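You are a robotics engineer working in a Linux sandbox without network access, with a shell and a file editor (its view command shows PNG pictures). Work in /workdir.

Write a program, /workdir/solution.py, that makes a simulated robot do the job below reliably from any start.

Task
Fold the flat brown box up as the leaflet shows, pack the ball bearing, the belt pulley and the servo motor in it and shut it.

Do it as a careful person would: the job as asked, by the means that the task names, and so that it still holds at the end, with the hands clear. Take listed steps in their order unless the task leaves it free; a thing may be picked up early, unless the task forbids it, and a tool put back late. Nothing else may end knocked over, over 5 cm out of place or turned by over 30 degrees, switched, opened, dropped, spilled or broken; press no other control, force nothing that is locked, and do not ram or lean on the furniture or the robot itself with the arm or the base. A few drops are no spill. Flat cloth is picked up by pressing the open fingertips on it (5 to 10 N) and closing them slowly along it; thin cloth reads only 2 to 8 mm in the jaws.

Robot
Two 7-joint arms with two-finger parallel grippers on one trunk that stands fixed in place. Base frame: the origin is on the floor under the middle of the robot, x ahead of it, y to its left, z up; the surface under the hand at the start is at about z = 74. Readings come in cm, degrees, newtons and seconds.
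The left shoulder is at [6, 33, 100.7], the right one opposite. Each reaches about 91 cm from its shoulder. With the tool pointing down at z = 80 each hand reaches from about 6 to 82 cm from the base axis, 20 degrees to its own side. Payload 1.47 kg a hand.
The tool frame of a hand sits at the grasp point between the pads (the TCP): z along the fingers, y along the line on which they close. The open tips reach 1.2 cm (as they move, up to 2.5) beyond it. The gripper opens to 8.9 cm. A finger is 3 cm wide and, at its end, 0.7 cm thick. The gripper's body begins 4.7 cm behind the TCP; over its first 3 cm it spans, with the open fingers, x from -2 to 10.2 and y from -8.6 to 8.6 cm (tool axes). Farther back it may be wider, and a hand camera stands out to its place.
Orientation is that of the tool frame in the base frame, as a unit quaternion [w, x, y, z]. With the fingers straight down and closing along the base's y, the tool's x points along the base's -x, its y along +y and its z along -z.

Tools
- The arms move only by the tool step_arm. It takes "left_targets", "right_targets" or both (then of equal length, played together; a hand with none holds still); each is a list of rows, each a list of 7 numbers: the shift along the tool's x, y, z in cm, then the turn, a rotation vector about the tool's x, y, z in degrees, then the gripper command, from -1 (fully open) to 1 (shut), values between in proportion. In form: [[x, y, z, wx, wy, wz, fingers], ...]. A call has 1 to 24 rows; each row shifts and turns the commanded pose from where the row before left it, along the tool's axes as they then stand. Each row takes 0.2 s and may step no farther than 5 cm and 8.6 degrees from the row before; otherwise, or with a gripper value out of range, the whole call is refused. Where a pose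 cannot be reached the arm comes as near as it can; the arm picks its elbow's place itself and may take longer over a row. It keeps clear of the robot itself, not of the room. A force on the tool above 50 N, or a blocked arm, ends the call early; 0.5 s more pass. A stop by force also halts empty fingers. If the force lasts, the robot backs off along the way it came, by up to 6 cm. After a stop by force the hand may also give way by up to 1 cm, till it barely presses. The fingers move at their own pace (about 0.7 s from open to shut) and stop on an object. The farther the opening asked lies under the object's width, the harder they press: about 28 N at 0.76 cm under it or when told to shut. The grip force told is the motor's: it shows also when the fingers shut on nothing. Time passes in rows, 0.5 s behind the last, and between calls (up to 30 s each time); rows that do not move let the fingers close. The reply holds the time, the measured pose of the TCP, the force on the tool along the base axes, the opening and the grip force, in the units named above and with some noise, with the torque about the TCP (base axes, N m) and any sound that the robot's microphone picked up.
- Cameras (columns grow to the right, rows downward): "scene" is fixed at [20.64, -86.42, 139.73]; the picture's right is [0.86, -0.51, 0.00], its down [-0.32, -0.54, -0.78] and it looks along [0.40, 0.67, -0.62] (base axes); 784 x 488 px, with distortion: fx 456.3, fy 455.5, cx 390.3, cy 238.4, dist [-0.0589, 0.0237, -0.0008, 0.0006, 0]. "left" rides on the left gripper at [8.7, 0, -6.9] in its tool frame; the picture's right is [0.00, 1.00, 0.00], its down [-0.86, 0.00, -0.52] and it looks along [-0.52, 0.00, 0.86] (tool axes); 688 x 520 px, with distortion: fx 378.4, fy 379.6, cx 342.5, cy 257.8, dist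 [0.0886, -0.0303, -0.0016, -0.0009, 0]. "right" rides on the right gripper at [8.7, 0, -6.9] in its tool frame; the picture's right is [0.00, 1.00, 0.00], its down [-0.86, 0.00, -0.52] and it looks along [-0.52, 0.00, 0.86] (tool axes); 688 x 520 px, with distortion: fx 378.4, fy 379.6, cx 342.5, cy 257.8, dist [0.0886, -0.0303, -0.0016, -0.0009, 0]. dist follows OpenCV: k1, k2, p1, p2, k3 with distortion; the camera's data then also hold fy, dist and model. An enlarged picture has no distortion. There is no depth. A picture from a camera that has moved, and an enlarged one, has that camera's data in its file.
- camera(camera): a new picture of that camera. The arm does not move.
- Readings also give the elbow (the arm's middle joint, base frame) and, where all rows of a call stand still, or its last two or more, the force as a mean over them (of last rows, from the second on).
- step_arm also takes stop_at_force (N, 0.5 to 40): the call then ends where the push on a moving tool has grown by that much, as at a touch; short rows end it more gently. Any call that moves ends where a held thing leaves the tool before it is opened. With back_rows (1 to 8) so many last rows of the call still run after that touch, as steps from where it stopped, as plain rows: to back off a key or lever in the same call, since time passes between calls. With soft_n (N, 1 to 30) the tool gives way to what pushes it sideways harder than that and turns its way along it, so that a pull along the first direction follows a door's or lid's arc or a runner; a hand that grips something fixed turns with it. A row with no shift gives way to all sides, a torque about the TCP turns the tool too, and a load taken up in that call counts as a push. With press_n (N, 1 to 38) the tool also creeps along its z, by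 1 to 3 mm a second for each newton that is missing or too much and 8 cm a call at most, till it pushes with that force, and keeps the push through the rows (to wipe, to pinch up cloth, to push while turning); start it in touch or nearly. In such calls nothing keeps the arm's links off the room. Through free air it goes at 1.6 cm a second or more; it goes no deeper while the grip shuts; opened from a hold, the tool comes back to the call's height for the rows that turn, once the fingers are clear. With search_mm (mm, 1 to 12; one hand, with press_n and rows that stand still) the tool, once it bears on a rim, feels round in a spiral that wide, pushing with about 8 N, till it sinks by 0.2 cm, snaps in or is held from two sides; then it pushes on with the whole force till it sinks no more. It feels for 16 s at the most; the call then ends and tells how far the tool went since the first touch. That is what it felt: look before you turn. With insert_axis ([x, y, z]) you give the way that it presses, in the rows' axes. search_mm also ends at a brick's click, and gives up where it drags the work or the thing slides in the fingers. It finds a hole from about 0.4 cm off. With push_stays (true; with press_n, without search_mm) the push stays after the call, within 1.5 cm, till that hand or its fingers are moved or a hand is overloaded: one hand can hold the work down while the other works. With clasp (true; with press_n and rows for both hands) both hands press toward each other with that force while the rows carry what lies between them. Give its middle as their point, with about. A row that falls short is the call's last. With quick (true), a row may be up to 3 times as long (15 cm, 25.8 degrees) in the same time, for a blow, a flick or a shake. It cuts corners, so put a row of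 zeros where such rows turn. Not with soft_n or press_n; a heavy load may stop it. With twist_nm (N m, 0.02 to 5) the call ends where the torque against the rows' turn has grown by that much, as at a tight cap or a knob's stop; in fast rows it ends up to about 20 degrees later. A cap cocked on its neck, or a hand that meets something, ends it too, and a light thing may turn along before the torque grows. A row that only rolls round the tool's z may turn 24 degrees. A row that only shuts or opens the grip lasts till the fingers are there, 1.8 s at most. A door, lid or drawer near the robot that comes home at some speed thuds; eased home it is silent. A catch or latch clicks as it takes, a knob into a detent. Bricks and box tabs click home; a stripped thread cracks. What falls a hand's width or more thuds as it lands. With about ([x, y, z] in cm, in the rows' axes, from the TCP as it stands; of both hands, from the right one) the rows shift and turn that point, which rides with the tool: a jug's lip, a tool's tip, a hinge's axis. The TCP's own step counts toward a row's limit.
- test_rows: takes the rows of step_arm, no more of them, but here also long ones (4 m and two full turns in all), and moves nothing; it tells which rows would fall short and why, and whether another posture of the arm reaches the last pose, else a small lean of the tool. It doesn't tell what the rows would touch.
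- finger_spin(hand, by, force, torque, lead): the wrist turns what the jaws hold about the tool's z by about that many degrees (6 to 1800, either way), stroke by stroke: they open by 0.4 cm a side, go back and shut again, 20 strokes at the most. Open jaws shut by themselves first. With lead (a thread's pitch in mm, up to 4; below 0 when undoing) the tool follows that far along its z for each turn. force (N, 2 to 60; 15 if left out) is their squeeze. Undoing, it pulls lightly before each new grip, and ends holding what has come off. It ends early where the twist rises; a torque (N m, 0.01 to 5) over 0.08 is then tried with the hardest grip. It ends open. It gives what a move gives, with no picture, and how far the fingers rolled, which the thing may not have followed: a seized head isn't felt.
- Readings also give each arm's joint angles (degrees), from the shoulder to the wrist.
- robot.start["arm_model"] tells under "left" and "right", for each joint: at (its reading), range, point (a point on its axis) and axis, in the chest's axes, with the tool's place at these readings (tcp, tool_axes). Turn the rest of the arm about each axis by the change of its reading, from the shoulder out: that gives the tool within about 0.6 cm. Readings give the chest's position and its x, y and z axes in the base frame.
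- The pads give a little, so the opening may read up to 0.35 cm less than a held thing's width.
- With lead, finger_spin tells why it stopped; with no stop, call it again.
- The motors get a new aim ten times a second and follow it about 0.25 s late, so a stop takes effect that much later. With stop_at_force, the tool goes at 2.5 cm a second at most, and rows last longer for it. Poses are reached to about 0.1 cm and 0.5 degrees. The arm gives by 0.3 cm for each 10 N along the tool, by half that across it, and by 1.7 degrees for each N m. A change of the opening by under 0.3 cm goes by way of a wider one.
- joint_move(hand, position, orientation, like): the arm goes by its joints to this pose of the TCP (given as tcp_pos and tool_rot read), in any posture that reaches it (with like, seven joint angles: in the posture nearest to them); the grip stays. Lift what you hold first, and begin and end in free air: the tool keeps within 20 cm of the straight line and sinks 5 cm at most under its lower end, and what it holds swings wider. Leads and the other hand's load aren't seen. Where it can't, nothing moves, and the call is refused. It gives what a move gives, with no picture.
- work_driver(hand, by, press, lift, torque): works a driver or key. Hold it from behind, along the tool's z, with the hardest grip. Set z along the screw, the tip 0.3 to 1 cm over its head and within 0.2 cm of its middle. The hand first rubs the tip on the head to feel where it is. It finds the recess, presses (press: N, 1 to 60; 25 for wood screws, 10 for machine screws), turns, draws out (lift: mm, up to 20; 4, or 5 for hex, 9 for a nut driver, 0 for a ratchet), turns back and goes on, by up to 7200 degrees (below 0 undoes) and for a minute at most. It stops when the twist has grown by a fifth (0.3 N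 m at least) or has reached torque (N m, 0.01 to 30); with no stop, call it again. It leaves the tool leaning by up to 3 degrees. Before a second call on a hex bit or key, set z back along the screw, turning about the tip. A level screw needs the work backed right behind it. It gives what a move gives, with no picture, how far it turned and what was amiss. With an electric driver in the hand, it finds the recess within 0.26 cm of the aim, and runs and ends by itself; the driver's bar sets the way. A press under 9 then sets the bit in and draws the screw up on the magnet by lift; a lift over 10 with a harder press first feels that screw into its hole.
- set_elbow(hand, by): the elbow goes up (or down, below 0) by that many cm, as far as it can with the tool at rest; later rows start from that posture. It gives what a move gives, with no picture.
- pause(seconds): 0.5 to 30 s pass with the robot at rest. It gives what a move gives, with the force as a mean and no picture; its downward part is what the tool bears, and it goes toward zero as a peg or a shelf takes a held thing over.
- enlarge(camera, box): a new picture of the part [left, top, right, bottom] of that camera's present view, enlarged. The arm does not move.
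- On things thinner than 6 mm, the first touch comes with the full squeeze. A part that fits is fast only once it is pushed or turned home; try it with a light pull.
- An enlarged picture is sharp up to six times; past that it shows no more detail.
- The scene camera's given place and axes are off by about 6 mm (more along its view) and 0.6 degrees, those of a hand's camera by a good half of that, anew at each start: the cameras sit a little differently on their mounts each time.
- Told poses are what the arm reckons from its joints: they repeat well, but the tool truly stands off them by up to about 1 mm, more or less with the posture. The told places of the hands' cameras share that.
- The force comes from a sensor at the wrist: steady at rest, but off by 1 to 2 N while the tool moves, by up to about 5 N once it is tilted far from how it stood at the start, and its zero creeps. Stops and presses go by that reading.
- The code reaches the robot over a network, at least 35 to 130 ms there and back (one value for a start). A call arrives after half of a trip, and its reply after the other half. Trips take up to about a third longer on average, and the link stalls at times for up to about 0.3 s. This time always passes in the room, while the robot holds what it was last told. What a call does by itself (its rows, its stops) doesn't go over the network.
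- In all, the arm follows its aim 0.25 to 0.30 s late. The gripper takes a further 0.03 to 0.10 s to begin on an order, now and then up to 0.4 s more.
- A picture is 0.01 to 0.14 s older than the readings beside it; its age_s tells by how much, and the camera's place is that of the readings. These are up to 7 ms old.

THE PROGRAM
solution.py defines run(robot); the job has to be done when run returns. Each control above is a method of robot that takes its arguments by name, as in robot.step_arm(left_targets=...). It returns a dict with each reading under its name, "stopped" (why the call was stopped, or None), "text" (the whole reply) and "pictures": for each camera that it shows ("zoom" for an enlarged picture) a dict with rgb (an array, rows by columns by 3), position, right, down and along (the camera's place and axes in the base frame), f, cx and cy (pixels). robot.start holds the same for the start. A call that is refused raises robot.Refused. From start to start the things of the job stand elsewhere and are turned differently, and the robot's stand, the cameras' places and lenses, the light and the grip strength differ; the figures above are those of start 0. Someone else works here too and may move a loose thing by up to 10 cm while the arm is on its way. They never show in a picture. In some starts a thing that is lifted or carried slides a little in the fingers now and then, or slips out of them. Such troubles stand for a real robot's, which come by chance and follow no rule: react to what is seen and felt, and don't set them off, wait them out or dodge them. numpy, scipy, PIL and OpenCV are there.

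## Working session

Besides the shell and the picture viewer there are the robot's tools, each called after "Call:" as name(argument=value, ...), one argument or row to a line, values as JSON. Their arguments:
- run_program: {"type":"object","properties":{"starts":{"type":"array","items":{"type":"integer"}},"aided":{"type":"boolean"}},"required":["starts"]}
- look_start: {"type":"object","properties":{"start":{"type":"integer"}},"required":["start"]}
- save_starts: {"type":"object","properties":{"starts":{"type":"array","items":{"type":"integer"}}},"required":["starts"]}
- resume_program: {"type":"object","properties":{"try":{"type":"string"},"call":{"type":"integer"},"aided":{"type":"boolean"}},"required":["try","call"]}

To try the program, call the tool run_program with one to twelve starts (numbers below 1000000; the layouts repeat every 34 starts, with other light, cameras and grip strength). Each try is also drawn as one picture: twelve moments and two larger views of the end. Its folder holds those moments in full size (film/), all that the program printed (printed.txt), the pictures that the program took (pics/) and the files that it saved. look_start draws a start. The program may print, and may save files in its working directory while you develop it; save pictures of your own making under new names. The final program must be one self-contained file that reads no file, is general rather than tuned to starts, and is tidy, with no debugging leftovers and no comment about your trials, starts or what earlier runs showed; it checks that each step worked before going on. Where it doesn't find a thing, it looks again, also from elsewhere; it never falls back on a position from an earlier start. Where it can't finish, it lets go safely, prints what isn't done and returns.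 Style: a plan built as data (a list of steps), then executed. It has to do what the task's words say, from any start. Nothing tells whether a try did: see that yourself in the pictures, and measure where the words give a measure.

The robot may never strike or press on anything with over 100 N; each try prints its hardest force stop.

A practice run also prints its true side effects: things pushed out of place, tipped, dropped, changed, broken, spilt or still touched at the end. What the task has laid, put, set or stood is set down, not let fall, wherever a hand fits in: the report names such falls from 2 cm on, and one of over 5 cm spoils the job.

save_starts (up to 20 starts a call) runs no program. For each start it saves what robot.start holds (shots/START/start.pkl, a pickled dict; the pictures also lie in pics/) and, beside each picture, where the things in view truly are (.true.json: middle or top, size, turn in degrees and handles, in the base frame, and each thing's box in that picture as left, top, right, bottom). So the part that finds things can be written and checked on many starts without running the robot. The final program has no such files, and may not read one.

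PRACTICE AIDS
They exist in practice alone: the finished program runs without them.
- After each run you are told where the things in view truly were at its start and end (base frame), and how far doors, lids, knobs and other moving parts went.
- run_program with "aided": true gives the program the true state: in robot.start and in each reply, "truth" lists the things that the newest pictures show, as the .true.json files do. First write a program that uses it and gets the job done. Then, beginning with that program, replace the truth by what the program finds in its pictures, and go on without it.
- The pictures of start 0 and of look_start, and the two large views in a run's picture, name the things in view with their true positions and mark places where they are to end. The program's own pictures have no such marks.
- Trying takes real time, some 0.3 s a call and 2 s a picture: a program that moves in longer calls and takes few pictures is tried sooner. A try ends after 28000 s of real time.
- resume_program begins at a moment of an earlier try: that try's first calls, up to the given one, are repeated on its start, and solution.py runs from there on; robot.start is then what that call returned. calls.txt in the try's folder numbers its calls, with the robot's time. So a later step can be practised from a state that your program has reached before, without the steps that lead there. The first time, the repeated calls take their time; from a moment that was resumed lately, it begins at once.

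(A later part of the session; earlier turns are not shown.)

```bash
cd /workdir && sed -n 470,930p solution.py
```

```text
    found = []
    for yaw in yaws:
        slabs = Box(*box.origin[:2], yaw, box.folds).slabs().values()
        at, score = DESK.peak(sum(agreement(view, card, slabs) for view, card in zip(views, cards)))
        found.append((score, *at[:2], yaw))
    return Box(*max(found)[1:], box.folds)


def scan_folds(views, box, expected):
    """Tries each panel in question at all angles. Where the pictures can't tell, it keeps to the expected one."""
    def merit(box):
        masks = [view.silhouette(box) for view in views]
        covered = sum(cv2.mean(view.card, mask)[0] * cv2.countNonZero(mask) for view, mask in zip(views, masks))
        return covered - 3 * sum(abs(box.folds[name] - angle) for name, angle in expected.items())

    def scanned(box, names):
        for name in names:
            box = max((box.folded({name: angle}) for angle in (box.folds[name], *range(-12, 115, 6))), key=merit)
        return box

    names = [name for name in PANELS if name in expected]
    return scanned(max(scanned(box.folded(expected), names), scanned(box, names[::-1]), key=merit), names)


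def rim_points(box):
    """Points along the edges of all panels, on either face, and for each a point a little inside its panel."""
    slabs = box.slabs()
    points, inner = (np.concatenate([RIM[name][layer] @ slabs[name] for name in PANELS], 1) for layer in (0, 1))
    return points, inner.mean(0)


def measure_rim(view, box, reach):
    """Follows the box's outline in a picture. Returns which rim points show, their normals and where the card ends."""
    points, inner = rim_points(box)
    pixels = view.project(points)
    along = np.gradient(pixels.mean(0).reshape(-1, RIM_COUNT, 2), axis=1).reshape(-1, 2)
    normals = along[:, ::-1] * [1, -1] / (np.linalg.norm(along, axis=1, keepdims=True) + 1e-9)
    normals *= np.sign(np.sum(normals * (pixels.mean(0) - view.project(inner)), 1, keepdims=True))
    face = np.argmax(np.sum(pixels * normals, -1), 0)
    pixels = pixels[face, np.arange(len(face))]
    across = pixels[:, None] + np.arange(-reach, reach + 1)[:, None] * normals[:, None]
    card, clear, model = (sample(np.float32(layer), across) for layer in (view.card, view.clear, view.silhouette(box)))
    shown = (clear.min(1) > 0.99) & (model[:, reach + 2:].max(1) < 0.5) & (model[:, :reach - 1].min(1) > 0.5)
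    found = shown & (card[:, :2].mean(1) > 0.3) & (card[:, -2:].mean(1) < -0.3)
    ends = np.sum(pixels * normals, 1) + card.sum(1) / 2
    return Rim((face[found], np.flatnonzero(found)), normals[found], ends[found], found.sum() / max(shown.sum(), 1))


def adjust(views, box, calibrate=False):
    """Fits the box's pose and folds to its outline in the pictures, and if asked the camera's mount as well."""
    names, mount = list(PANELS)[1:], views[0].mount
    start = state = np.array([*box.origin[:2], box.yaw, *(box.folds[name] for name in names), *mount])
    play = [6 if box.folds[name] else 2 if name.endswith(" ear") else 0.3 for name in names]
    doubt = np.array([10, 10, 20, *play, *MOUNT_DOUBT * (1 if calibrate else 1e-3)])

    def boxed(state):
        return Box(*state[:3], zip(names, state[3:-6]))

    def misses(state, rims):
        points = rim_points(boxed(state))[0]
        return np.concatenate([np.sum(view.project(points[rim.index], state[-6:]) * rim.normals, 1) - rim.ends
                               for view, rim in zip(views, rims)])

    for reach in (10, 10, 7, 5, 5):
        rims = [measure_rim(view, boxed(state), reach) for view in views]
        miss = misses(state, rims)
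        slopes = np.stack([misses(state + 0.01 * step, rims) - miss for step in np.diag(doubt)], 1) / 0.01
        weighted = slopes.T * 0.2 / (1 + (4 * miss / reach) ** 2)
        gradient = weighted @ miss + (state - start) / doubt
        state = state - doubt * np.linalg.solve(weighted @ slopes + np.eye(len(state)), gradient)
        mount[:] = state[-6:]
    return boxed(state), np.mean([measure_rim(view, boxed(state), 10).share for view in views]) * (len(miss) > 30)


def find_box(views, box, expected, spread):
    """Fits the box to the pictures, within `spread` degrees of its heading. Also tells how much of its rim agrees."""
    standing = {name: angle for name, angle in box.folds.items() if abs(angle) > 10}
    placed, _ = adjust(views, locate(views, box.folded(expected), box.yaw + np.arange(-spread, spread + 1, 2.0)))
    return adjust(views, scan_folds(views, Box(*placed.origin[:2], placed.yaw, standing), {**standing, **expected}))


Part = namedtuple("Part", "at yaw seen", defaults=[True])
PART_TOP, PART_CELL = 1.8, 0.2
PATCH_X, PATCH_Y = np.mgrid[-20:21, -20:21] * PART_CELL


def ring(inner, outer):
    return abs(np.hypot(PATCH_X, PATCH_Y) - (inner + outer) / 2) <= (outer - inner) / 2


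def block(half_width, low, high):
    return (abs(PATCH_X) <= half_width) & (PATCH_Y >= low) & (PATCH_Y <= high)


# How each part looks from above: patches in its own axes, the colour of each, and how much it counts.
LOOKS = {"ball bearing": [(ring(1.3, 1.95), "red", 1), (ring(0, 1.2), "no red", 1), (ring(2.1, 2.9), "no red", 1)],
         "belt pulley": [(ring(0, 0.3), "hole", 0.3), (ring(0.6, 2.1), "grey", 2), (ring(2.4, 3.2), "no grey", 2)],
         "servo motor": [(block(1.9, -2.1, 1.5), "blue or grey", 1), (block(1.9, 0.5, 1.5), "blue", 1.5),
                         (block(1.5, -1.5, 0.3), "grey", 0.1),
                         (block(2.9, -2.9, 2.3) & ~block(2.1, -2.1, 1.5) & ~block(2.9, 0.5, 1.1), "warm", 1)]}


def colours(view, grid):
    """The share that each colour has in each cell of a raster at the height of the parts' tops."""
    redness, yellowness, lightness = cv2.split(view.from_above(view.tint, grid, PART_TOP))
    red, blue, cold, hole = (np.clip(0.5 + excess, 0, 1) for excess in (
        (redness - 0.3) / 0.2, (-0.38 - yellowness) / 0.15, (-0.075 - yellowness) / 0.05,
        (cv2.medianBlur(cv2.blur(lightness, (5, 5)), 5) - lightness - 0.2) / 0.3))
    grey = cold * (1 - blue) * (1 - red) * (lightness > -0.9)
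    layers = {"red": red, "no red": 1 - red, "blue": blue, "grey": grey, "no grey": 1 - grey,
              "blue or grey": blue + grey, "warm": (1 - cold) * (1 - red), "hole": hole}
    clear = view.from_above(view.clear, grid, PART_TOP)
    return {name: layer * clear for name, layer in layers.items()}


def best_match(layers, grid, name):
    """Where, and turned how, a part's look agrees best with the colours, and how well."""
    matches = []
    for yaw in range(0, 360, 5) if name == "servo motor" else [0]:
        agreement, spin = 1.0, cv2.getRotationMatrix2D((len(PATCH_X) // 2,) * 2, yaw, 1)
        for patch, colour, weight in LOOKS[name]:
            kernel = cv2.warpAffine(np.float32(patch), spin, patch.shape)
            agreement = agreement * np.maximum(cv2.filter2D(layers[colour], -1, kernel / kernel.sum()), 1e-3) ** weight
        at, score = grid.peak(agreement)
        matches.append((score, Part(at, yaw)))
    return max(matches, key=lambda match: match[0])


def find_parts(views, middle, radius):
    """The parts that show round a point in any of the pictures."""
    grid = Grid(np.subtract(middle[:2], radius), np.add(middle[:2], radius), PART_CELL)
    seen, parts = [colours(view, grid) for view in views], {}
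    for name in LOOKS:
        score, part = max((best_match(layers, grid, name) for layers in seen), key=lambda match: match[0])
        if score > 0.3:
            parts[name] = part
    return parts


# ---- Folding ---------------------------------------------------------------------------------------------------------

FLAT = 15  # degrees up to which a panel is too low for a finger to get under it
# The angle at which each panel comes to rest once it has been folded, and the least that will do.
FOLDED = {"near side": (73, 58), "far side": (73, 58), **{name: (80, 62) for name in PANELS if "ear" in name.split()},
          "front wall": (43, 32), "back wall": (26, 18), "near wing": (90, 72), "far wing": (90, 72), "flap": (55, 35)}


def stands(box, name):
    return box.folds[name] >= FOLDED[name][1]


def between(keys, counts):
    """Rows of numbers that run evenly from each key to the next."""
    keys = np.array(keys, float)
    return [first + share * (last - first) for first, last, count in zip(keys, keys[1:], counts)
            for share in np.linspace(0, 1, count + 1)[1:]]


def land(job, hand, point, rot, height=10):
    """Sets the shut fingers down on the card."""
    aim = job.box.aim([*point, CARD], rot)
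    job.arms.travel(hand, aim.raised(1.0), height)
    touched = job.arms.touch(hand, aim.raised(-0.9))
    if touched is None:
        raise Failed("the card isn't under the fingers")
    return touched


def hold(job, hand, point, rot, force, pull=(0, 0, 0), height=10):
    """Holds the card down, straining by `pull` against what the other hand is about to do."""
    land(job, hand, point, rot, height)
    job.arms.press(hand, force, job.box.rot @ pull)


def let_go(job, hand, opening=3.0):
    aim = job.arms.here(hand).opened(opening)
    job.arms.move({hand: [aim] * 3 + [aim.raised(9)]}, step=2.5, free=True)


def drag_blank(job):
    """Draws the flat blank toward the work place with one fingertip, which slips by about two fifths of the way."""
    box = job.box
    way = job.place.origin - box.origin
    way *= min(1.0, 12 / np.linalg.norm(way)) / 0.6
    start = np.array([0, -7, 0]) - 0.2 * way @ box.rot
    hand, idle = sorted(HANDS, key=lambda hand: np.linalg.norm(box.world(start) - SHOULDERS[hand]))
    azimuth = bearing_of(box.world(start) - SHOULDERS[hand]) - box.yaw
    rest(job, idle)
    touched = land(job, hand, start[:2], down(azimuth, 25, azimuth + 180))
    job.arms.press(hand, 8)
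    job.arms.move({hand: touched.shifted(way)}, step=0.9, press_n=8,
                  insert_axis=[float(value) for value in touched.rot.T @ -UP])
    job.arms.rise(hand, 10)
    job.box = Box(*(box.origin + 0.6 * way)[:2], box.yaw, box.folds)


def stands_at(box, place):
    return np.linalg.norm(box.origin - place.origin) < 2.0 and abs(box.yaw - place.yaw) < 5


def on_the_way(box, place):
    """Poses in short steps from where the box stands to a place."""
    count = int(max(np.linalg.norm(place.origin - box.origin), abs(place.yaw - box.yaw) / 2)) + 2
    poses = np.linspace([*box.origin[:2], box.yaw], [*place.origin[:2], place.yaw], count)
    return [Box(*pose, box.folds) for pose in poses]


def carry_box(job, side, place):
    """Takes a raised side between the jaws and slides the box by it."""
    lean = turn([0, 1, 0], side * np.clip(77 - job.box.folds[f"{SIDES[side]} side"], 0, 15))
    poses = on_the_way(job.box, place)
    grip = [side * HALF_X, 0, CARD / 2] + lean @ [0, -3, WALL - 2.0]
    paths = ([pose.aim(grip, lean @ down(yaw)) for pose in poses] for yaw in (-90, 90))
    path = min(paths, key=lambda path: max(abs(wrist_bend("right", aim)) for aim in path))
    job.arms.travel("right", path[0].opened(5), job.headroom)
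    job.arms.move({"right": path[:1] * 4})
    if not 0.1 < job.arms.width("right") < 0.8:
        raise Failed("the side isn't between the jaws")
    job.arms.move({"right": path})
    job.box = poses[-1]
    let_go(job, "right", 4)


class Crease:
    """A crease that lies on the table, with the panel beyond it, as met by the narrow side of the shut fingers."""

    def __init__(self, box, hinge, way_out, length, yaw=None):
        self.box, self.hinge, self.out, self.length = box, np.array([*hinge, 0.0]), heading(way_out), length
        self.along, self.rot = heading(way_out + 90), down(way_out if yaw is None else yaw)

    def aim(self, out, height, along=0.0):
        return self.box.aim(self.hinge + (out + PAD) * self.out + along * self.along + height * UP, self.rot)

    def out_of(self, aim):
        return (self.box.local(aim.tip) - self.hinge) @ self.out - PAD

    def on_panel(self, angle, overlap, along=0.0):
        """The fingers against the outside of the panel, reaching `overlap` down from its edge."""
        c, s = np.cos(np.radians(angle)), np.sin(np.radians(angle))
        out, up = CARD / 2 * s, CARD / 2 * (1 - c)
        if angle <= 90:
            return self.aim(self.length * c + out, max(0.2, up + self.length * s - overlap), along)
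        return self.aim((self.length - overlap) * c + out, up + (self.length - overlap) * s, along)


def feel_edge(job, hand, crease):
    """Finds a flat panel's edge by touch and corrects the crease's place. Returns the height at which to push."""
    arms, edge = job.arms, crease.length
    arms.travel(hand, crease.aim(edge + 0.8, 0.6), 3)
    on_table = arms.touch(hand, crease.aim(edge + 0.8, -0.4))
    table = on_table.tip[2] - TABLE if on_table else -0.05
    arms.move({hand: [crease.aim(edge + 0.8, table + 0.3), crease.aim(edge + 0.8, table + 0.1)]})
    touched = arms.touch(hand, crease.aim(edge - 0.8, table + 0.1), force=4, step=0.1)
    if touched is None:
        raise Failed("the edge of the card isn't there")
    crease.hinge += (crease.out_of(touched) - edge) * crease.out
    if not on_table:  # the panel overhangs the table, and the fingers may reach lower
        arms.move({hand: crease.aim(edge + 0.25, 0.2)})
        on_table = arms.touch(hand, crease.aim(edge + 0.25, -0.6))
        table = on_table.tip[2] - TABLE if on_table else -0.5
    return table


def lift_edge(job, hand, crease, push, top):
    """Pushes on the edge of a flat panel and carries it up by friction. Returns whether it came along."""
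    arms, edge = job.arms, crease.length
    out = job.box.rot @ crease.out
    table = feel_edge(job, hand, crease)
    sunk = table - 0.1 - 0.02 * push * out @ outward(hand, arms.here(hand))
    bite = push / 25
    arms.move({hand: [crease.aim(edge + 0.2, table + 0.05)] + [crease.aim(edge + 0.15, table - 0.08)] * 2
               + [crease.aim(edge - bite / 2, (table - 0.1 + sunk) / 2)] + [crease.aim(edge - bite, sunk)] * 3})
    bite += np.clip((push - arms.force(hand) @ out) / 20, 0, 0.6)
    arms.move({hand: [crease.aim(edge - bite, sunk)] * 3})
    for first in range(0, top, 12):
        angles = np.radians(first + np.array([4, 8, 12, 12, 12]))
        arms.move({hand: [crease.aim((edge - bite) * np.cos(a), sunk + (edge - bite) * np.sin(a)) for a in angles]})
        felt = arms.force(hand) @ (out * np.cos(angles[-1]) + UP * np.sin(angles[-1]))
        if felt < 2.5:
            break
        bite += np.clip((push - np.linalg.norm(arms.force(hand))) / 20, -0.3, 0.3) - 0.08
    high = arms.here(hand).tip[2] - TABLE
    arms.move({hand: [crease.aim(edge + 1.1, high), crease.aim(edge + 1.1, 0.3)]}, step=1.0, free=True)
    return felt >= 2.5


def start_fold(job, hand, crease, push, top=48):
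    """Gives a flat panel a first bend, so that a finger fits under its edge."""
    if not any(lift_edge(job, hand, crease, push * share, top) for share in (1.0, 1.15, 0.85)):
        raise Failed("the panel didn't come up")


def sweep(job, hand, crease, peak, slide=0.0):
    """Pushes a lifted panel over to `peak` degrees, sliding away from the other hand, and lets it come back."""
    out = job.box.rot @ crease.out
    path = [crease.on_panel(a, np.interp(a, [10, 60], [0.7, 1.2]), np.interp(a, [60, 120], [0, slide]))
            .shifted(-np.interp(a, [35, 75], [0.7, 0]) * out) for a in np.linspace(10, peak, 22)]
    job.arms.move({hand: [path[0].shifted(gap * out) for gap in (0.9, 0.5, 0.2)] + path + path[-1:]})
    back = [crease.on_panel(a, 1.2, slide) for a in np.arange(min(peak, 180) - 13, 60, -15)]
    job.arms.move({hand: back + [back[-1].raised(7)]}, free=True)


Roles = namedtuple("Roles", "worker holder crease slide point rot")


def roles_for_side(box, side):
    """Which hand folds a side and which holds the floor, both in reach and apart. None if there is no such way."""
    way, choices = 0 if side > 0 else 180, []
    for worker, holder, flip in (("right", "left", 1), ("left", "right", -1)):
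        azimuth = bearing_of(box.world([side * 16, 0, 0]) - SHOULDERS[worker]) - box.yaw
        yaw = azimuth + np.clip((way - azimuth + 180) % 360 - 180, -160, 160)
        crease = Crease(box, [side * HALF_X, 0], way, WALL, yaw)
        roles = Roles(worker, holder, crease, slide=-5 * side * flip, point=(-0.25 - 1.25 * side, 2.5 * flip),
                      rot=down(20 * flip, 20, 110 * flip))
        holding = box.aim([*roles.point, 0], roles.rot)
        working = crease.aim(WALL + 0.8, 0), crease.on_panel(153, 1.2, roles.slide)
        gap = min(arm_gap({worker: aim, holder: holding}) for aim in working)
        if gap > 12 and in_reach(holder, holding) and all(in_reach(worker, aim) for aim in working):
            choices.append((min(gap, 14), worker == "right", roles))
    return max(choices)[2] if choices else None


def fold_side(job, side):
    """Folds a side up, and so far over that it stays nearly upright."""
    arms, roles = job.arms, roles_for_side(job.box, side)
    if roles is None:
        raise Failed("the side is out of reach")
    if roles.holder == "right":
        arms.travel("right", job.box.aim([0, -14, 12], roles.rot))
    arms.travel(roles.worker, roles.crease.aim(WALL + 0.8, 3))
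    hold(job, roles.holder, roles.point, roles.rot, 29, 0.5 * roles.crease.out)
    if job.box.folds[f"{SIDES[side]} side"] < FLAT:
        start_fold(job, roles.worker, roles.crease, 14)
    sweep(job, roles.worker, roles.crease, 153, roles.slide)
    arms.rise(roles.holder, 10)


def fold_ear(job, hand, side, end):
    """Takes an ear by its top edge and rolls it round its crease, far enough for it to spring back to square."""
    arms, box, name = job.arms, job.box, f"{SIDES[side]} {ENDS[end]} ear"
    lean = turn([0, 1, 0], 5 * side)
    foot = np.array([side * HALF_X, end * EAR_Y, CARD / 2])

    def at(angle, opening=0.0, height=WALL - 1.7):
        roll = lean @ turn(UP, side * end * angle)
        return box.aim(foot + roll @ [0, end * 4.2, height], roll @ down(-90 * side * end), opening)

    if stands(box, name):
        return
    first = max(0.0, box.folds[name])
    arms.travel(hand, at(first, 5))
    arms.move({hand: [at(first)] * 4})
    if not 0.1 < arms.width(hand) < 0.8:
        raise Failed("the ear isn't between the jaws")
    arms.move({hand: [at(angle) for angle in np.linspace(first, 152, 20)] + [at(152)] * 2})
    arms.move({hand: [at(angle) for angle in np.linspace(152, 82, 10)] + [at(82, 2)] * 3 + [at(82, 2, 12)]},
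              step=2.5, free=True)


def fold_ears(job):
    """Turns the four ears in, each with one hand while the other holds the blank down."""
    job.arms.travel("right", job.box.aim([5, -14, 12], down(0)))
    hold(job, "left", [-3, 12.5], down(20, 25, 110), 10)
    for side, end in ((1, 1), (1, -1), (-1, -1)):
        fold_ear(job, "right", side, end)
    hold(job, "right", [2, -5], down(0, 25, -90), 10)
    job.arms.rise("left", 10)
    fold_ear(job, "left", -1, 1)
    job.arms.rise("right", 12)


def lift_front(job):
    """Bends the front up from the table, so that a finger can roll it over."""
    arms, box = job.arms, job.box
    arms.travel("left", box.aim([0, 21, 10], down(90)))
    hold(job, "right", [0, -3], down(0, 28, -90), 26, [0, 0.4, 0])
    if box.folds["front wall"] + box.folds["wall top"] < FLAT:
        start_fold(job, "left", Crease(box, [0, HALF_Y + WALL], 90, 5.74), 10.5, 60)
    sweep(job, "left", Crease(box, [0, HALF_Y], 90, 11.05), 116)
    arms.rise("right", 11)


# The ways of the finger that rolls the front over and tucks it in.
# Each stop holds the rows to get there, the fingertip's x, y and z, the jaws' opening, and the hand's lean and yaw.
ROLL_WAY = [(0, -4.9, 18.0, 5.2, 8.6, 0, 90), (2, -4.9, 16.0, 5.2, 8.6, 0, 90), (5, -4.9, 12.3, 7.4, 8.6, 20, 90),
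            (6, -4.9, 7.0, 8.2, 8.6, 28, 90), (3, -2.5, 7.0, 8.2, 8.6, 28, 90), (3, -2.4, 5.3, 7.3, 8.6, 25, 90),
            (3, -2.5, 4.2, 6.3, 8.6, 23, 90), (4, -2.9, 3.8, 5.25, 8.6, 22, 90), (3, -5.5, 3.7, 5.2, 8.6, 22, 90),
            (6, -5.5, 3.3, 5.1, 8.6, 24, 45), (6, -5.5, 3.55, 4.9, 8.6, 25, 0), (6, -5.5, 3.6, 4.8, 6.2, 30, 0)]
# A front that has sprung back from an earlier roll is bent like a hook, and has to be met lower down.
HOOK_WAY = [(0, -4.9, 14.0, 5.1, 8.6, 22, 90), (8, -4.9, 6.5, 5.3, 8.6, 22, 90), (3, -2.4, 5.3, 5.2, 8.6, 22, 90),
            (3, -2.4, 3.8, 4.7, 8.6, 22, 90), (3, -5.5, 3.7, 4.6, 8.6, 22, 90), (6, -5.5, 3.6, 4.2, 8.6, 22, 45),
            (6, -5.5, 4.2, 3.8, 8.6, 21, 0), (6, -5.5, 4.2, 3.8, 5.5, 28, 0)]
TUCK_WAY = [ROLL_WAY[-1], (2, -5.5, 4.0, 4.0, 5.8, 30, 0), (2, -5.5, 4.75, 3.1, 4.85, 28, 0),
            (2, -5.5, 5.45, 2.3, 3.85, 21, 0), (2, -5.5, 5.95, 1.6, 3.1, 12, 0), (2, -5.5, 6.45, 0.7, 2.5, 0, 0)]


def fingertip_at(box, x, y, z, opening, lean, yaw):
    rot = down(yaw, lean, yaw + 90)
    return box.aim([x, y + PAD * np.sin(np.radians(yaw)), z] - rot[:, 1] * opening / 2, rot, opening)


def follow(job, way, limit=np.inf):
    """Leads the left hand along a way, till the card bears it up harder than `limit`. Tells if it got through."""
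    for (_, *last), (count, *following) in zip(way, way[1:]):
        job.arms.move({"left": [fingertip_at(job.box, *row) for row in between([last, following], [count])]})
        if job.arms.force("left")[2] > limit:
            return False
    return True


def tuck_inner_wall(job):
    """Turns the inner wall down between the jaws. A finger that curls under the load is lifted and set on anew."""
    for limit in (13, 16, 19):
        if follow(job, TUCK_WAY, limit):
            return
        start = fingertip_at(job.box, *TUCK_WAY[0][1:])
        job.arms.move({"left": [start, start.raised(0.5)]}, step=0.8, swing=5)
    raise Failed("the inner wall doesn't go down")


def latch_front(job):
    """Pinches the double wall, rocks it and presses on its top till both tabs have clicked."""
    arms, latched = job.arms, job.arms.clicks + 2

    def astride(lean, opening=0.0, height=0.7, y=8.2, x=-5.5):
        return job.box.aim([x, y, height], down(0, lean, 90), opening)

    arms.move({"left": [astride(0, 1.5, 0.6, 8.0)] * 2 + [astride(0)] * 4})
    if arms.width("left") > 3.2:
        raise Failed("the double wall doesn't close")
    for _ in range(3):
        if arms.clicks < latched:
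            arms.move({"left": [astride(lean, 0, 0.7 + lean / 30) for lean in (3, 6, 9, 12, 12)]})
            arms.move({"left": [astride(lean) for lean in (8, 4, 0, -4, -4, 0, 0)]})
    arms.move({"left": [astride(0, 3)] * 3 + [astride(0, 3, 7.5)] + [astride(0, 0, 7.5)] * 2}, free=True)
    for x, force in ((-5, 8), (4, 8), (-5, 18), (4, 18)):
        if arms.clicks < latched:
            arms.move({"left": astride(0, 0, 7.5, x=x)})
            arms.touch("left", astride(0, 0, 4.5, x=x), force=force)
            arms.rise("left", 2)
    arms.rise("left", 6)
    job.latched = arms.clicks >= latched


def roll_front(job):
    """One finger rolls the front wall over the ears; the other keeps the near side upright, then backs the wall."""
    arms, box = job.arms, job.box
    far_side = box.aim([HALF_X, -2, 2.2], down(-90))
    arms.travel("right", far_side.opened(5).shifted(box.rot @ [0.7, 0, 0]))
    arms.move({"right": [far_side] * 5})
    way = HOOK_WAY if box.folds["wall top"] + box.folds["inner wall"] > 70 else ROLL_WAY
    arms.travel("left", fingertip_at(box, *way[0][1:]), 13)
    follow(job, way)
    tuck_inner_wall(job)
    latch_front(job)
    let_go(job, "right")


def raise_back(job, push=10):
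    """Creases the back wall: with the lid held down, the tray is pushed onto that crease and tipped up over it."""
```

```bash
cd /workdir && sed -n 930,1384p solution.py
```

```text
    """Creases the back wall: with the lid held down, the tray is pushed onto that crease and tipped up over it."""
    arms, box = job.arms, job.box
    first, reach = box.folds["back wall"] + box.folds["lid"], 2 * HALF_Y + CARD

    def at(angle, reach):
        return box.aim([0, PAD - HALF_Y, 0] + turn([1, 0, 0], angle) @ [0, reach, 2.0], down(90))

    arms.travel("left", at(first, reach + 2).raised(6))
    hold(job, "right", [0, -27], down(0, 30, -90), 20, [0, 0.3, 0])
    arms.move({"left": [at(first, reach + 2), at(first, reach + 1)]}, step=2.0)
    touched = arms.touch("left", at(first, reach - 1.5), force=4)
    if touched is None:
        raise Failed("the front wall isn't there")
    reach += (touched.tip - at(first, reach).tip) @ box.rot @ turn([1, 0, 0], first)[:, 1] - 0.3
    for angles in np.array_split(np.linspace(first, 88, 24), 8):
        arms.move({"left": [at(angle, reach) for angle in (*angles, angles[-1], angles[-1])]})
        reach += np.clip((np.linalg.norm(arms.force("left")) - push) / 25, -0.3, 0.05)
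    back = [at(angle, reach) for angle in np.linspace(88, 30, 14)]
    arms.move({"left": back + [at(30, reach + 1), at(30, reach + 2)]}, free=True)


# For each panel on the lid: its crease's middle, the way out from it, the panel's length and the hand's yaw;
# then how hard to push, how far to fold and how far to slide along it.
LID_PANELS = {"near wing": (([-9.68, -21.5], 180, 4.42, 170), 13, 180, 4.5),
              "flap": (([0, -30.24], -90, 4.46, -90), 15, 115, 0),
              "far wing": (([9.68, -21.5], 0, 4.42, 0), 13, 185, -4.5)}


def crease_lid(job):
    """Raises the back wall, then folds up the lid's wings and flap while the left hand holds the lid down."""
    arms, box = job.arms, job.box
    if not stands(box, "back wall"):
        raise_back(job)
    else:
        rest(job, "right")
    land(job, "left", [0, -18.5], down(20, 30, 115), 16)
    arms.rise("right", 8)
    for name, (place, push, peak, slide) in LID_PANELS.items():
        if not stands(box, name):
            crease = Crease(box, *place)
            round_holder = [box.aim([-15, -38, 12], down(0))] if name == "near wing" else []
            for aim in round_holder + [crease.aim(crease.length + 0.8, 3)]:
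                arms.travel("right", aim)
            arms.press("left", 28, box.rot @ crease.out * 0.45)
            if box.folds[name] < FLAT:
                start_fold(job, "right", crease, push)
            sweep(job, "right", crease, peak, slide)
            arms.press("left", 28)
            for aim in round_holder:
                arms.travel("right", aim)
    arms.rise("right", 10)
    arms.rise("left", 10, step=0.8)


def level_tray(job):
    """The lid can just balance the tipped-up tray; a stroke along the front wall's way brings that down."""
    job.arms.travel("left", job.box.aim([0, 3.9, 16], down(90)), 16)
    stroke = [job.box.aim(point, down(90)) for point in ([0, 3.9, 13], [0, 6.2, 9.5], [0, 7.5, 7.5])]
    job.arms.move({"left": stroke}, step=0.6, free=True, stop_at_force=8)


def shut_lid(job):
    """The right hand swings the lid over; the left steadies the tray, tucks the flap in and presses the lid home."""
    arms, box = job.arms, job.box
    hinge = np.array([0, -HALF_Y, 5.46])

    def on_lid(back, lid, reach):
        swung = turn([1, 0, 0], -back - lid)
        point = [0, -HALF_Y, CARD / 2] + turn([1, 0, 0], -back) @ [0, -5.31, 0] + swung @ [0, -reach, -CARD / 2]
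        rot = down(-90, 35, -90)
        side = 1 if back + lid < 145 else -1
        return box.aim(point + side * PAD * (rot[:, 0] - swung[:, 1]), rot)

    def at_flap(slope):
        edge = hinge + turn([1, 0, 0], 26) @ [0, 16.28, 0] + turn([1, 0, 0], -slope) @ [0, 4.5, 0]
        return box.aim([0, edge[1] + 0.15 + PAD, max(6.0, edge[2] - 2.0)], down(90))

    stop = box.aim([0, 8.9, 5.7], down(90, 20, 90))
    arms.travel("left", stop.raised(0.8))
    arms.touch("left", stop.raised(-0.6))
    arms.press("left", 8)
    arms.travel("right", on_lid(14, 0, 12.7).shifted(box.rot @ [0, -6, 0]), 18)
    keys = [(14, 0, 12.7), (90, 0, 12.7), (90, 20, 12), (90, 48, 7), (90, 52, 7)]
    arms.move({"right": [on_lid(*row) for row in keys[:1] + between(keys, [14, 5, 8, 1])]})
    arms.rise("left", 3)
    arms.move({"left": box.aim([0, 14.5, 8.5], down(90))})
    arms.move({"right": [on_lid(90, lid, 7) for lid in np.linspace(52, 64, 5)]})
    arms.move({"left": [at_flap(slope) for slope in np.linspace(15, 76, 12)]})
    arms.move({"right": [on_lid(90, lid, 7) for lid in np.linspace(64, 86, 9)]})
    arms.move({"left": [box.aim([0, 10.5, 6.6], down(90)), box.aim([0, 10.5, 11], down(90))]})
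    arms.rise("right", 10)
    arms.travel("right", box.aim([0, -22, 16], down(-90)))
    arms.move({"left": [box.aim([0, 5.5, 11], down(90))]})
    arms.touch("left", box.aim([0, 5.5, 5.3], down(90)), force=12, step=0.4)
    arms.rise("left", 8)


# ---- Packing ---------------------------------------------------------------------------------------------------------

PACKING = {"ball bearing": (-5.6, 1.2), "belt pulley": (0.0, -1.2), "servo motor": (5.6, 1.2)}  # places in the tray
# Ways to grip each part: the heading of the pads and their middle, in the part's own axes, and the width they meet.
GRIPS = {"ball bearing": [(direction, (0, 0), 4.7) for direction in range(0, 180, 15)],
         "belt pulley": [(direction, (0, 0), 4.4) for direction in range(0, 180, 15)],
         "servo motor": [(90, (0, -1.4), 4.0), (0, (-1.2, -0.25), 3.6)]}
READY = 7.4  # opening of the jaws on the way down to a part
TIP_CLEARANCE = 0.3


def distance_from(box, points, half_width, back, front):
    """How far points are from a rectangle that goes with the box."""
    x, y, _ = np.moveaxis(box.local(points), -1, 0)
    return np.hypot(np.maximum(abs(x) - half_width, 0), np.maximum(np.maximum(back - y, y - front), 0))


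def in_the_way(job, points):
    """Whether a part lying there would be met by the box or the hands, or be too far off to take from above."""
    room = distance_from(job.place, points, 15.5, -35, 24)
    for pose in on_the_way(job.box, job.place):
        passing = np.minimum(distance_from(pose, points, 15.5, -35, 14.4), distance_from(pose, points, 10, 0, 20))
        room = np.minimum(room, passing + 0.7)
    return (room < 4.5) | (np.linalg.norm((points - SHOULDERS["left"])[..., :2], axis=-1) > REACH)


def free_spot(job, name):
    """The nearest patch of bare table that is out of the way."""
    edge_room = cv2.distanceTransform(np.uint8(job.bare), cv2.DIST_L2, 5) * DESK.cell
    way_room = cv2.distanceTransform(np.uint8(~in_the_way(job, DESK.points)), cv2.DIST_L2, 5) * DESK.cell
    distances = {other: np.linalg.norm(DESK.points - part.at, axis=-1) for other, part in job.parts.items()}
    part_room = np.min([distance for other, distance in distances.items() if other != name], 0)
    room = np.minimum(np.minimum(edge_room - 3.5, 1.5 * way_room - 0.7), part_room - 7.0)
    if room.max() <= 0:
        raise Failed(f"there is no free spot for the {name}")
    return DESK.peak(np.minimum(room, 2.5) - 0.04 * distances[name] - 9 * (room <= 0))[0]


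class Grasp(namedtuple("Grasp", "yaw lean width offset")):
    """The left hand's hold on a part: `offset` leads from its middle to the pads, in axes that turn with the hand."""

    def aim(self, at, opening):
        slant = np.sin(np.radians(self.lean))
        tip = at + turn(UP, self.yaw) @ (self.offset + [1.2 * slant, 0, TIP_CLEARANCE + PAD * slant])
        return with_jaws(Aim(tip, down(self.yaw, self.lean, self.yaw + 180), self.width), opening)


def with_jaws(aim, opening):
    return Aim.at_tcp(aim.tcp, aim.rot, min(opening, JAW_SPAN))


def choose_grasp(job, name):
    """The grasp that is in reach with the least lean and leaves the fingers most room."""
    part, choices = job.parts[name], []
    azimuth = bearing_of(part.at - SHOULDERS["left"])
    rim = rim_points(job.box)[0][0]
    walls = rim[rim[:, 2] > TABLE + 2] * [1, 1, 0] + TABLE * UP
    for direction, point, width in GRIPS[name]:
        yaw = azimuth + (part.yaw + direction - azimuth + 90) % 180 - 90
        leaning = (Grasp(yaw, lean, width, turn(UP, part.yaw - yaw) @ [*point, 0]) for lean in range(0, 41, 5))
        grasp = next((grasp for grasp in leaning if in_reach("left", grasp.aim(part.at, 0))), None)
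        if grasp:
            fingers, knuckles = (grasp.aim(part.at, 0).tip + np.outer([-span, span], heading(yaw + 90))
                                 for span in (READY / 2 + 0.6, 6.5))
            room = min(cdist(fingers, [other.at for other in job.parts.values() if other is not part]).min() - 2.5,
                       cdist([*fingers, *knuckles], walls).min(initial=np.inf))
            barred = any(abs(yaw - other) < 50 for other in job.barred)
            choices.append((3 * max(barred, 3.0 - room) + grasp.lean / 10 + abs(yaw - azimuth) / 120, grasp))
    if not choices:
        raise Failed(f"the {name} is out of reach")
    return min(choices, key=lambda choice: choice[0])[1]


def move_part(job, name, spot, yaw=None, height=3.5):
    """Picks a part up, carries it over at a height and sets it down gently."""
    arms, part, grasp = job.arms, job.parts[name], choose_grasp(job, name)
    job.barred.append(grasp.yaw)  # stays barred if the hand meets something on its way
    arms.travel("left", grasp.aim(part.at, READY))
    job.barred.clear()
    arms.move({"left": [grasp.aim(part.at, 0)] * 5})
    if abs(arms.width("left") - grasp.width) > 0.8:
        raise Failed(f"the {name} isn't between the jaws")
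    job.carried = name
    goal = (grasp if yaw is None else grasp._replace(yaw=yaw)).aim(spot, 0)
    arms.travel("left", goal.raised(2.0), height, carrying=True)
    if arms.width("left") < grasp.width - 1.0:
        raise Failed(f"the {name} slipped out")
    set_down(job, goal.raised(-0.8))
    job.parts[name] = Part(np.array([*spot[:2], TABLE]), part.yaw, seen=False)


def set_down(job, lowest):
    """Lowers the held part till it bears on something, and lets go."""
    arms = job.arms
    arms.move({"left": lowest}, step=0.2, stop_at_force=3, carrying=True)
    released = with_jaws(arms.here("left"), arms.width("left") + 1.5)
    arms.move({"left": [released] * 3 + [released.raised(9)]}, step=2.0, free=True)
    job.carried = None


def strays(job):
    return [name for name, part in job.parts.items() if in_the_way(job, part.at)]


def make_room(job):
    rest(job, "right")
    for name in strays(job):
        find_part(job, name)
        move_part(job, name, free_spot(job, name))


def packed(job, name):
    x, y, _ = job.box.local(job.parts[name].at)
    return job.parts[name].seen and name not in job.dropped and abs(x) < 6.8 and -5.6 < y < 4.6


def tray_spot(job, name):
    """The part's own place in the tray, or the nearest one that leaves room for the fingers."""
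    spots = np.array([(x, y, CARD) for x in np.linspace(-5.6, 5.6, 15) for y in np.linspace(-2.4, 2.4, 5)])
    others = job.box.local([part.at for other, part in job.parts.items() if other != name])
    room = np.linalg.norm((spots[:, None] - others) * [1, 0.6, 0], axis=-1).min(1)
    detour = np.linalg.norm(spots[:, :2] - PACKING[name], axis=1)
    return job.box.world(spots[np.argmax(np.minimum(room, 5.4) - 0.02 * detour)])


def pack(job, name):
    """Puts a part in the tray. One that only a leaning hand reaches is first brought nearer."""
    rest(job, "right")
    find_part(job, name)
    if packed(job, name):
        return
    job.dropped.discard(name)
    if choose_grasp(job, name).lean > 0:
        move_part(job, name, free_spot(job, name))
        find_part(job, name)
    move_part(job, name, tray_spot(job, name), job.box.yaw, 7.5)


# ---- Looking round ---------------------------------------------------------------------------------------------------

class Job:
    """What the program knows of the work."""

    def __init__(self, robot):
        self.arms = Arms(robot)
        self.cameras = {hand: Camera() for hand in HANDS}
        self.box = self.place = self.bare = self.carried = None
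        self.parts, self.dropped, self.barred, self.latched = {}, set(), [], False

    @property
    def headroom(self):
        """The height at which a hand clears the box as it stands."""
        if self.box is None or self.box.folds["back wall"] > 8:
            return 18
        return 13 if self.box.folds["front wall"] > 8 else 10


def overhead(point, height, yaw=0.0, lean=20):
    """The open hand, its camera looking down at a point of the table from a height; with less lean, at a slant."""
    rot = down(yaw, lean, yaw + 180)
    along = rot @ CAMERA_AXIS
    return Aim.at_tcp(np.array([*point[:2], TABLE]) + along * height / along[2] - rot @ CAMERA_PLACE, rot, JAW_SPAN)


def photograph(job, hand):
    return View(job.arms.robot.camera(camera=hand)["pictures"][hand], job.cameras[hand])


def hover(job, hand, aim):
    """Takes an empty hand to a pose well above the work, its arm in a fresh posture."""
    arms, here = job.arms, job.arms.here(hand)
    if np.linalg.norm(here.tip - aim.tip) > 0.5 or not np.allclose(here.rot, aim.rot, atol=0.02):
        lifted = here.raised(max(0.0, TABLE + job.headroom + 5 - here.tip[2]))
        if lifted.tip[2] > here.tip[2] or here.opening != aim.opening:
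            arms.move({hand: [lifted, with_jaws(lifted, aim.opening)]}, free=True)
        arms.swing_to(hand, aim)


def look(job, hand, *viewpoint, **options):
    hover(job, hand, overhead(*viewpoint, **options))
    return photograph(job, hand)


def rest(job, hand):
    hover(job, hand, Aim([44, 26 if hand == "left" else -46, TABLE + 24], down(), JAW_SPAN))


LOOKOUTS = [("right", (52, -28)), ("left", (52, 22)), ("left", (62, 2)),
            ("left", (42, 4)), ("left", (64, 26)), ("right", (62, -40))]
TRUSTED = 0.7  # share of the box's outline that has to agree with the pictures


def work_place(bare):
    """Where to fold: in easy reach, well on the table, and with room for a hand before whatever stands behind."""
    x, y = DESK.points[:, 0, 0], DESK.points[0, :, 1]
    edge = np.median(x[bare[:, bare.sum(0) > 40].argmax(0)])
    behind = np.median(x[::-1][bare[::-1, abs(y + 21) < 9].argmax(0)])
    return Box(np.clip(max(edge + 7.5, min(51.0, behind - 24)), 46.0, 54.5), -17.0, 0.0)


def survey(job):
    """Looks over the table, from more places until the blank and all parts have shown, and chooses the work place."""
    views = []
    job.arms.move({hand: with_jaws(job.arms.here(hand), JAW_SPAN) for hand in HANDS})
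    for hand, point in LOOKOUTS:
        job.arms.swing_to(hand, overhead(point, 48))
        views.append(photograph(job, hand))
        if len(views) >= 3:
            box, share = find_box(views, Box(*point, 0.0), {}, 180)
            job.parts = find_parts(views, (58, 6), 36)
            if share > TRUSTED and len(job.parts) == len(LOOKS):
                job.box, job.bare = box, bare_table(views)
                job.place = work_place(job.bare)
                return


def inspect(job, expected):
    """Looks at the box from above and from behind, and from further places while the pictures leave doubt."""
    rest(job, "left")
    views = [look(job, "right", job.box.world([-4, 0, 0]), 30, lean=0)] if "lid" in expected else []
    for count, (x, y, height) in enumerate(((-7, -3, 46), (-7, -21, 46), (0, -10, 52), (-12, 6, 52))):
        views.append(look(job, "right", np.clip(job.box.origin[:2] + [x, y], (40, -50), (58, 6)), height))
        if count:
            box, share = find_box(views, job.box, expected, 44)
            if share > TRUSTED:
                job.box = box
                job.parts.update(find_parts(views, box.origin, 18))
                return
    raise Failed("the box can't be made out")


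def find_part(job, name):
    """Looks at a part from straight above. If it isn't where it was, looks for it from higher up."""
    for point in [point for hand, point in LOOKOUTS if hand == "left"]:
        for _ in range(3):
            at = job.parts[name].at
            job.arms.travel("left", overhead(at, 22, bearing_of(at - SHOULDERS["left"])), job.headroom)
            seen = find_parts([photograph(job, "left")], at, 16)
            job.parts.update(seen)
            if name not in seen:
                break
            if np.linalg.norm(seen[name].at - at) < 4:
                return
        job.parts.update(find_parts([look(job, "left", point, 48)], point, 36))
    raise Failed(f"the {name} isn't to be seen")


def calibrate_camera(job):
    """Learns how the right camera sits on its hand, from views of the box with the hand turned three ways."""
    rest(job, "left")
    point = np.clip(job.box.world([0, -7, 0])[:2], (46, -32), (53, -12))
    views = [look(job, "right", point, 44, yaw) for yaw in (-70, 0, 80)]
    job.box, share = adjust(views, find_box(views, job.box, {}, 10)[0], calibrate=True)
    job.cameras["right"].calibrated = share > TRUSTED


# ---- The plan --------------------------------------------------------------------------------------------------------

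def back_off(job):
    """Sets down or lets go what the hands hold, and lifts them clear."""
    arms = job.arms
    arms.told = {hand: arms.pose(hand) for hand in HANDS}
    if job.carried and arms.width("left") > 1.5:
        here = arms.here("left")
        with suppress(Failed, arms.robot.Refused):
            set_down(job, here.raised(TABLE - here.tip[2]))
    elif job.carried:
        job.dropped.add(job.carried)
    job.carried = None
    for hand in sorted(HANDS, key=lambda hand: abs(arms.force(hand)[2])):
        aim = arms.here(hand)
        if arms.opening[hand] < arms.width(hand) - 0.15:
            aim = with_jaws(aim, arms.width(hand) + 2.0)
        with suppress(Failed, arms.robot.Refused):
            arms.move({hand: [aim] * 3 + [aim.raised(max(0.0, TABLE + 14 - aim.tip[2]))]}, step=1.0, free=True)
    drawn_in = {hand: arms.here(hand).shifted(-10 * outward(hand, arms.here(hand)) + 6 * UP) for hand in HANDS}
    with suppress(Failed, arms.robot.Refused):
        arms.move(drawn_in, free=True)


def nothing(job):
    pass


def lid_place(job):
    """Where the tray has to stand for both hands to reach the lid."""
    return Box(*job.place.world([0, 11, 0])[:2], 0.0)


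def locked(job):
    return job.latched and job.box.folds["front wall"] > 82


def shut(job):
    return job.box.folds["back wall"] > 82 and abs(job.box.folds["back wall"] + job.box.folds["lid"] - 180) < 7


# `expected` holds the angles at which panels should come to rest, and is None where the step does its own looking.
Step = namedtuple("Step", "what act done expected settle", defaults=[{}, nothing])


def folding(what, act, names, settle=nothing):
    expected = {name: FOLDED[name][0] for name in names}
    return Step(what, act, lambda job: all(stands(job.box, name) for name in names), expected, settle)


PLAN = [
    Step("find the blank and the parts", survey, lambda job: job.box is not None, None),
    Step("calibrate the camera", calibrate_camera, lambda job: job.cameras["right"].calibrated, None),
    Step("move the parts out of the way", make_room, lambda job: not strays(job)),
    Step("draw the blank within reach", drag_blank, lambda job: roles_for_side(job.box, -1) is not None),
    folding("fold up the near side", partial(fold_side, side=-1), ["near side"]),
    Step("slide the blank to the work place", lambda job: carry_box(job, -1, job.place),
         lambda job: stands_at(job.box, job.place)),
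    folding("fold up the far side", partial(fold_side, side=1), ["far side"]),
    folding("turn the ears in", fold_ears, [f"{side} {end} ear" for side in SIDES.values() for end in ENDS.values()]),
    Step("lift the front", lift_front, lambda job: stands(job.box, "front wall"),
         {"front wall": 43, "wall top": 18, "inner wall": 6}),
    Step("roll the front wall over the ears and lock it", roll_front, locked,
         {"front wall": 90, "wall top": 80, "inner wall": 100, "near side": 89, "far side": 89}),
    Step("slide the tray to the left", lambda job: carry_box(job, 1, lid_place(job)),
         lambda job: stands_at(job.box, lid_place(job))),
    folding("raise the back wall and fold the lid's wings and flap", crease_lid, ["back wall", *LID_PANELS],
            settle=level_tray),
    *(Step(f"pack the {name}", partial(pack, name=name), partial(packed, name=name)) for name in PACKING),
    Step("shut the lid", shut_lid, shut, {"back wall": 90, "lid": 90, "flap": 90}),
]
TRIES = 4


def carry_out(job, step):
    """Does a step, looks at what came of it, and tries again if need be. Returns whether it is done."""
    for _ in range(TRIES):
        if step.done(job):
            return True
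        try:
            step.act(job)
        except (Failed, job.arms.robot.Refused) as trouble:
            print(f"Trouble in '{step.what}': {trouble}")
            back_off(job)
        step.settle(job)
        if step.expected is not None:
            inspect(job, step.expected)
    return step.done(job)


def run(robot):
    job, steps = Job(robot), list(PLAN)
    try:
        while steps and carry_out(job, steps[0]):
            steps.pop(0)
    except (Failed, robot.Refused) as trouble:
        print(f"Giving up: {trouble}")
        back_off(job)
    if steps:
        print("Not done: " + "; ".join(step.what for step in steps))
    else:
        print("The box is folded, packed and shut.")
```

```bash
cd /workdir && for d in runs/092_start*; do echo "== $d: $(cat $d/printed.txt | tr '\n' '|' | cut -c1-400)"; done; ls runs/092_start1000 runs/092_start1000/film; ls runs/092_start1000/pics | tail -20
```

```text
== runs/092_start1000: The box is folded, packed and shut.|
== runs/092_start1003: The box is folded, packed and shut.|
== runs/092_start1006: The box is folded, packed and shut.|
== runs/092_start1009: The box is folded, packed and shut.|
== runs/092_start1013: The box is folded, packed and shut.|
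== runs/092_start1015: The box is folded, packed and shut.|
== runs/092_start1018: The box is folded, packed and shut.|
== runs/092_start1021: The box is folded, packed and shut.|
== runs/092_start1024: The box is folded, packed and shut.|
== runs/092_start1027: The box is folded, packed and shut.|
== runs/092_start1030: The box is folded, packed and shut.|
== runs/092_start1033: The box is folded, packed and shut.|
runs/092_start1000:
calls.txt
film
film.png
pics
printed.txt
solution.py

runs/092_start1000/film:
00_0s.png
01_35s.png
02_83s.png
03_106s.png
04_159s.png
05_202s.png
06_285s.png
07_354s.png
08_494s.png
09_612s.png
10_801s.png
11_885s.png
387_left.json
387_left.png
390_left.json
390_left.png
402_right.json
402_right.png
404_right.json
404_right.png
408_left.json
408_left.png
420_right.json
420_right.png
422_right.json
422_right.png
448_right.json
448_right.png
451_right.json
451_right.png
453_right.json
453_right.png
```

View /workdir/runs/092_start1027/film.png

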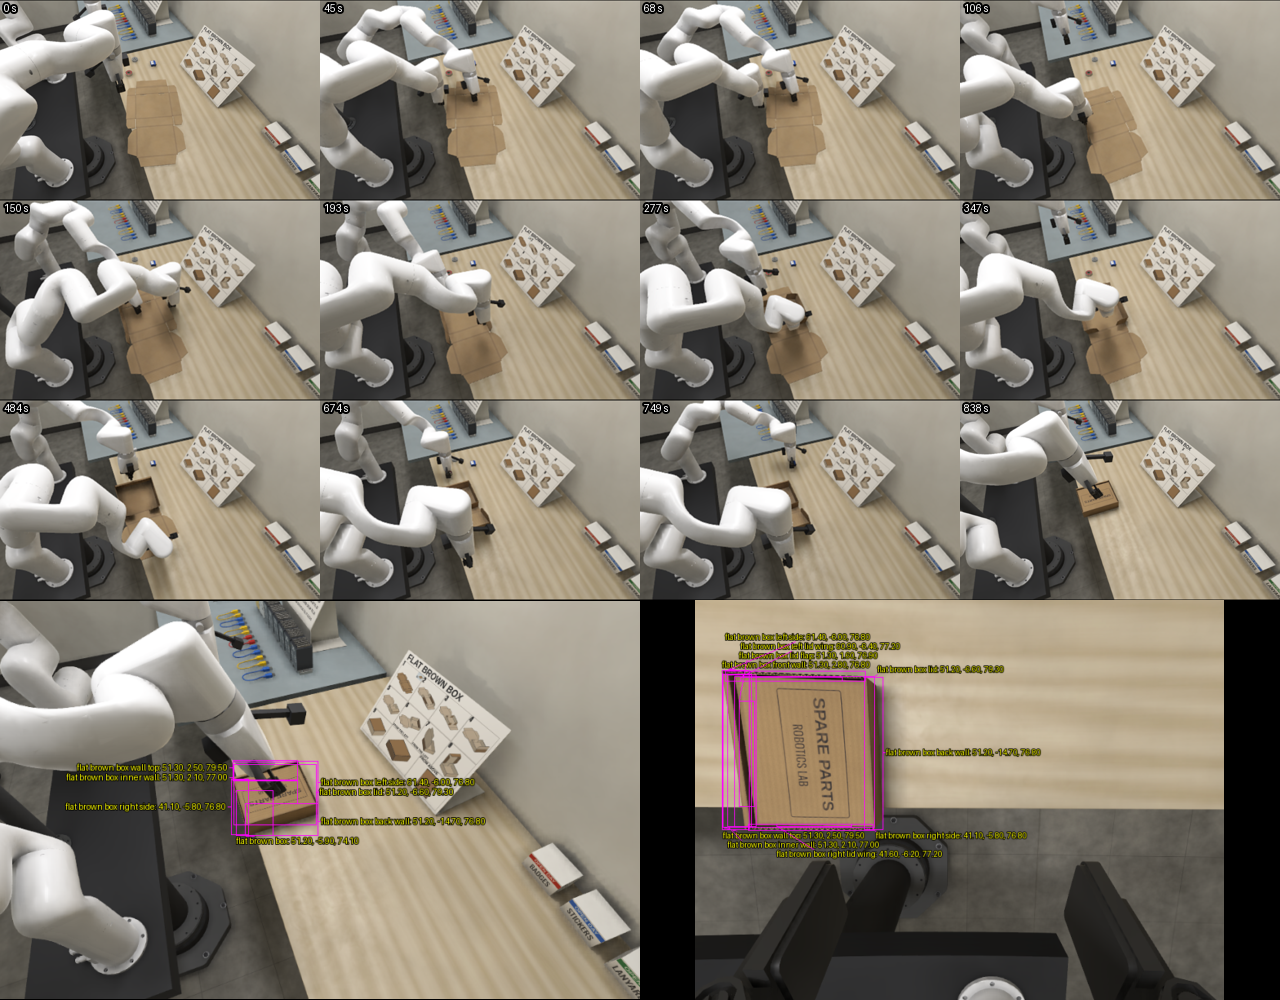

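```bash
cd /workdir && cat > dev/mont_final.py <<'EOF'
import sys, glob, os, cv2, numpy as np
runs = sorted(glob.glob(f"runs/{sys.argv[1]}_start*"))
tiles_open, tiles_shut = [], []
for r in runs:
    pics = sorted(glob.glob(r + "/pics/*_right.png"))
    for tiles, idx in ((tiles_open, -5), (tiles_shut, -3)):
        im = cv2.imread(pics[idx])
        if tiles is tiles_open:
            im = im[70:400, 130:560]
        im = cv2.resize(im, (430, 330))
        cv2.putText(im, r.split("start")[1] + " " + os.path.basename(pics[idx]), (5, 20), 0, 0.6, (0, 0, 255), 2)
        tiles.append(im)
for name, tiles in (("open", tiles_open), ("shut", tiles_shut)):
    while len(tiles) % 4: tiles.append(np.zeros_like(tiles[0]))
    cv2.imwrite(f"dev/mont_{sys.argv[1]}_{name}.png", np.vstack([np.hstack(tiles[i:i+4]) for i in range(0, len(tiles), 4)]))
EOF
python dev/mont_final.py 092; ls dev/mont_092*; cmp solution.py runs/092_start1000/solution.py && echo same; cp solution.py solution_final_092.py; cp -r src src_092
```

```text
dev/mont_092_open.png
dev/mont_092_shut.png
same
```

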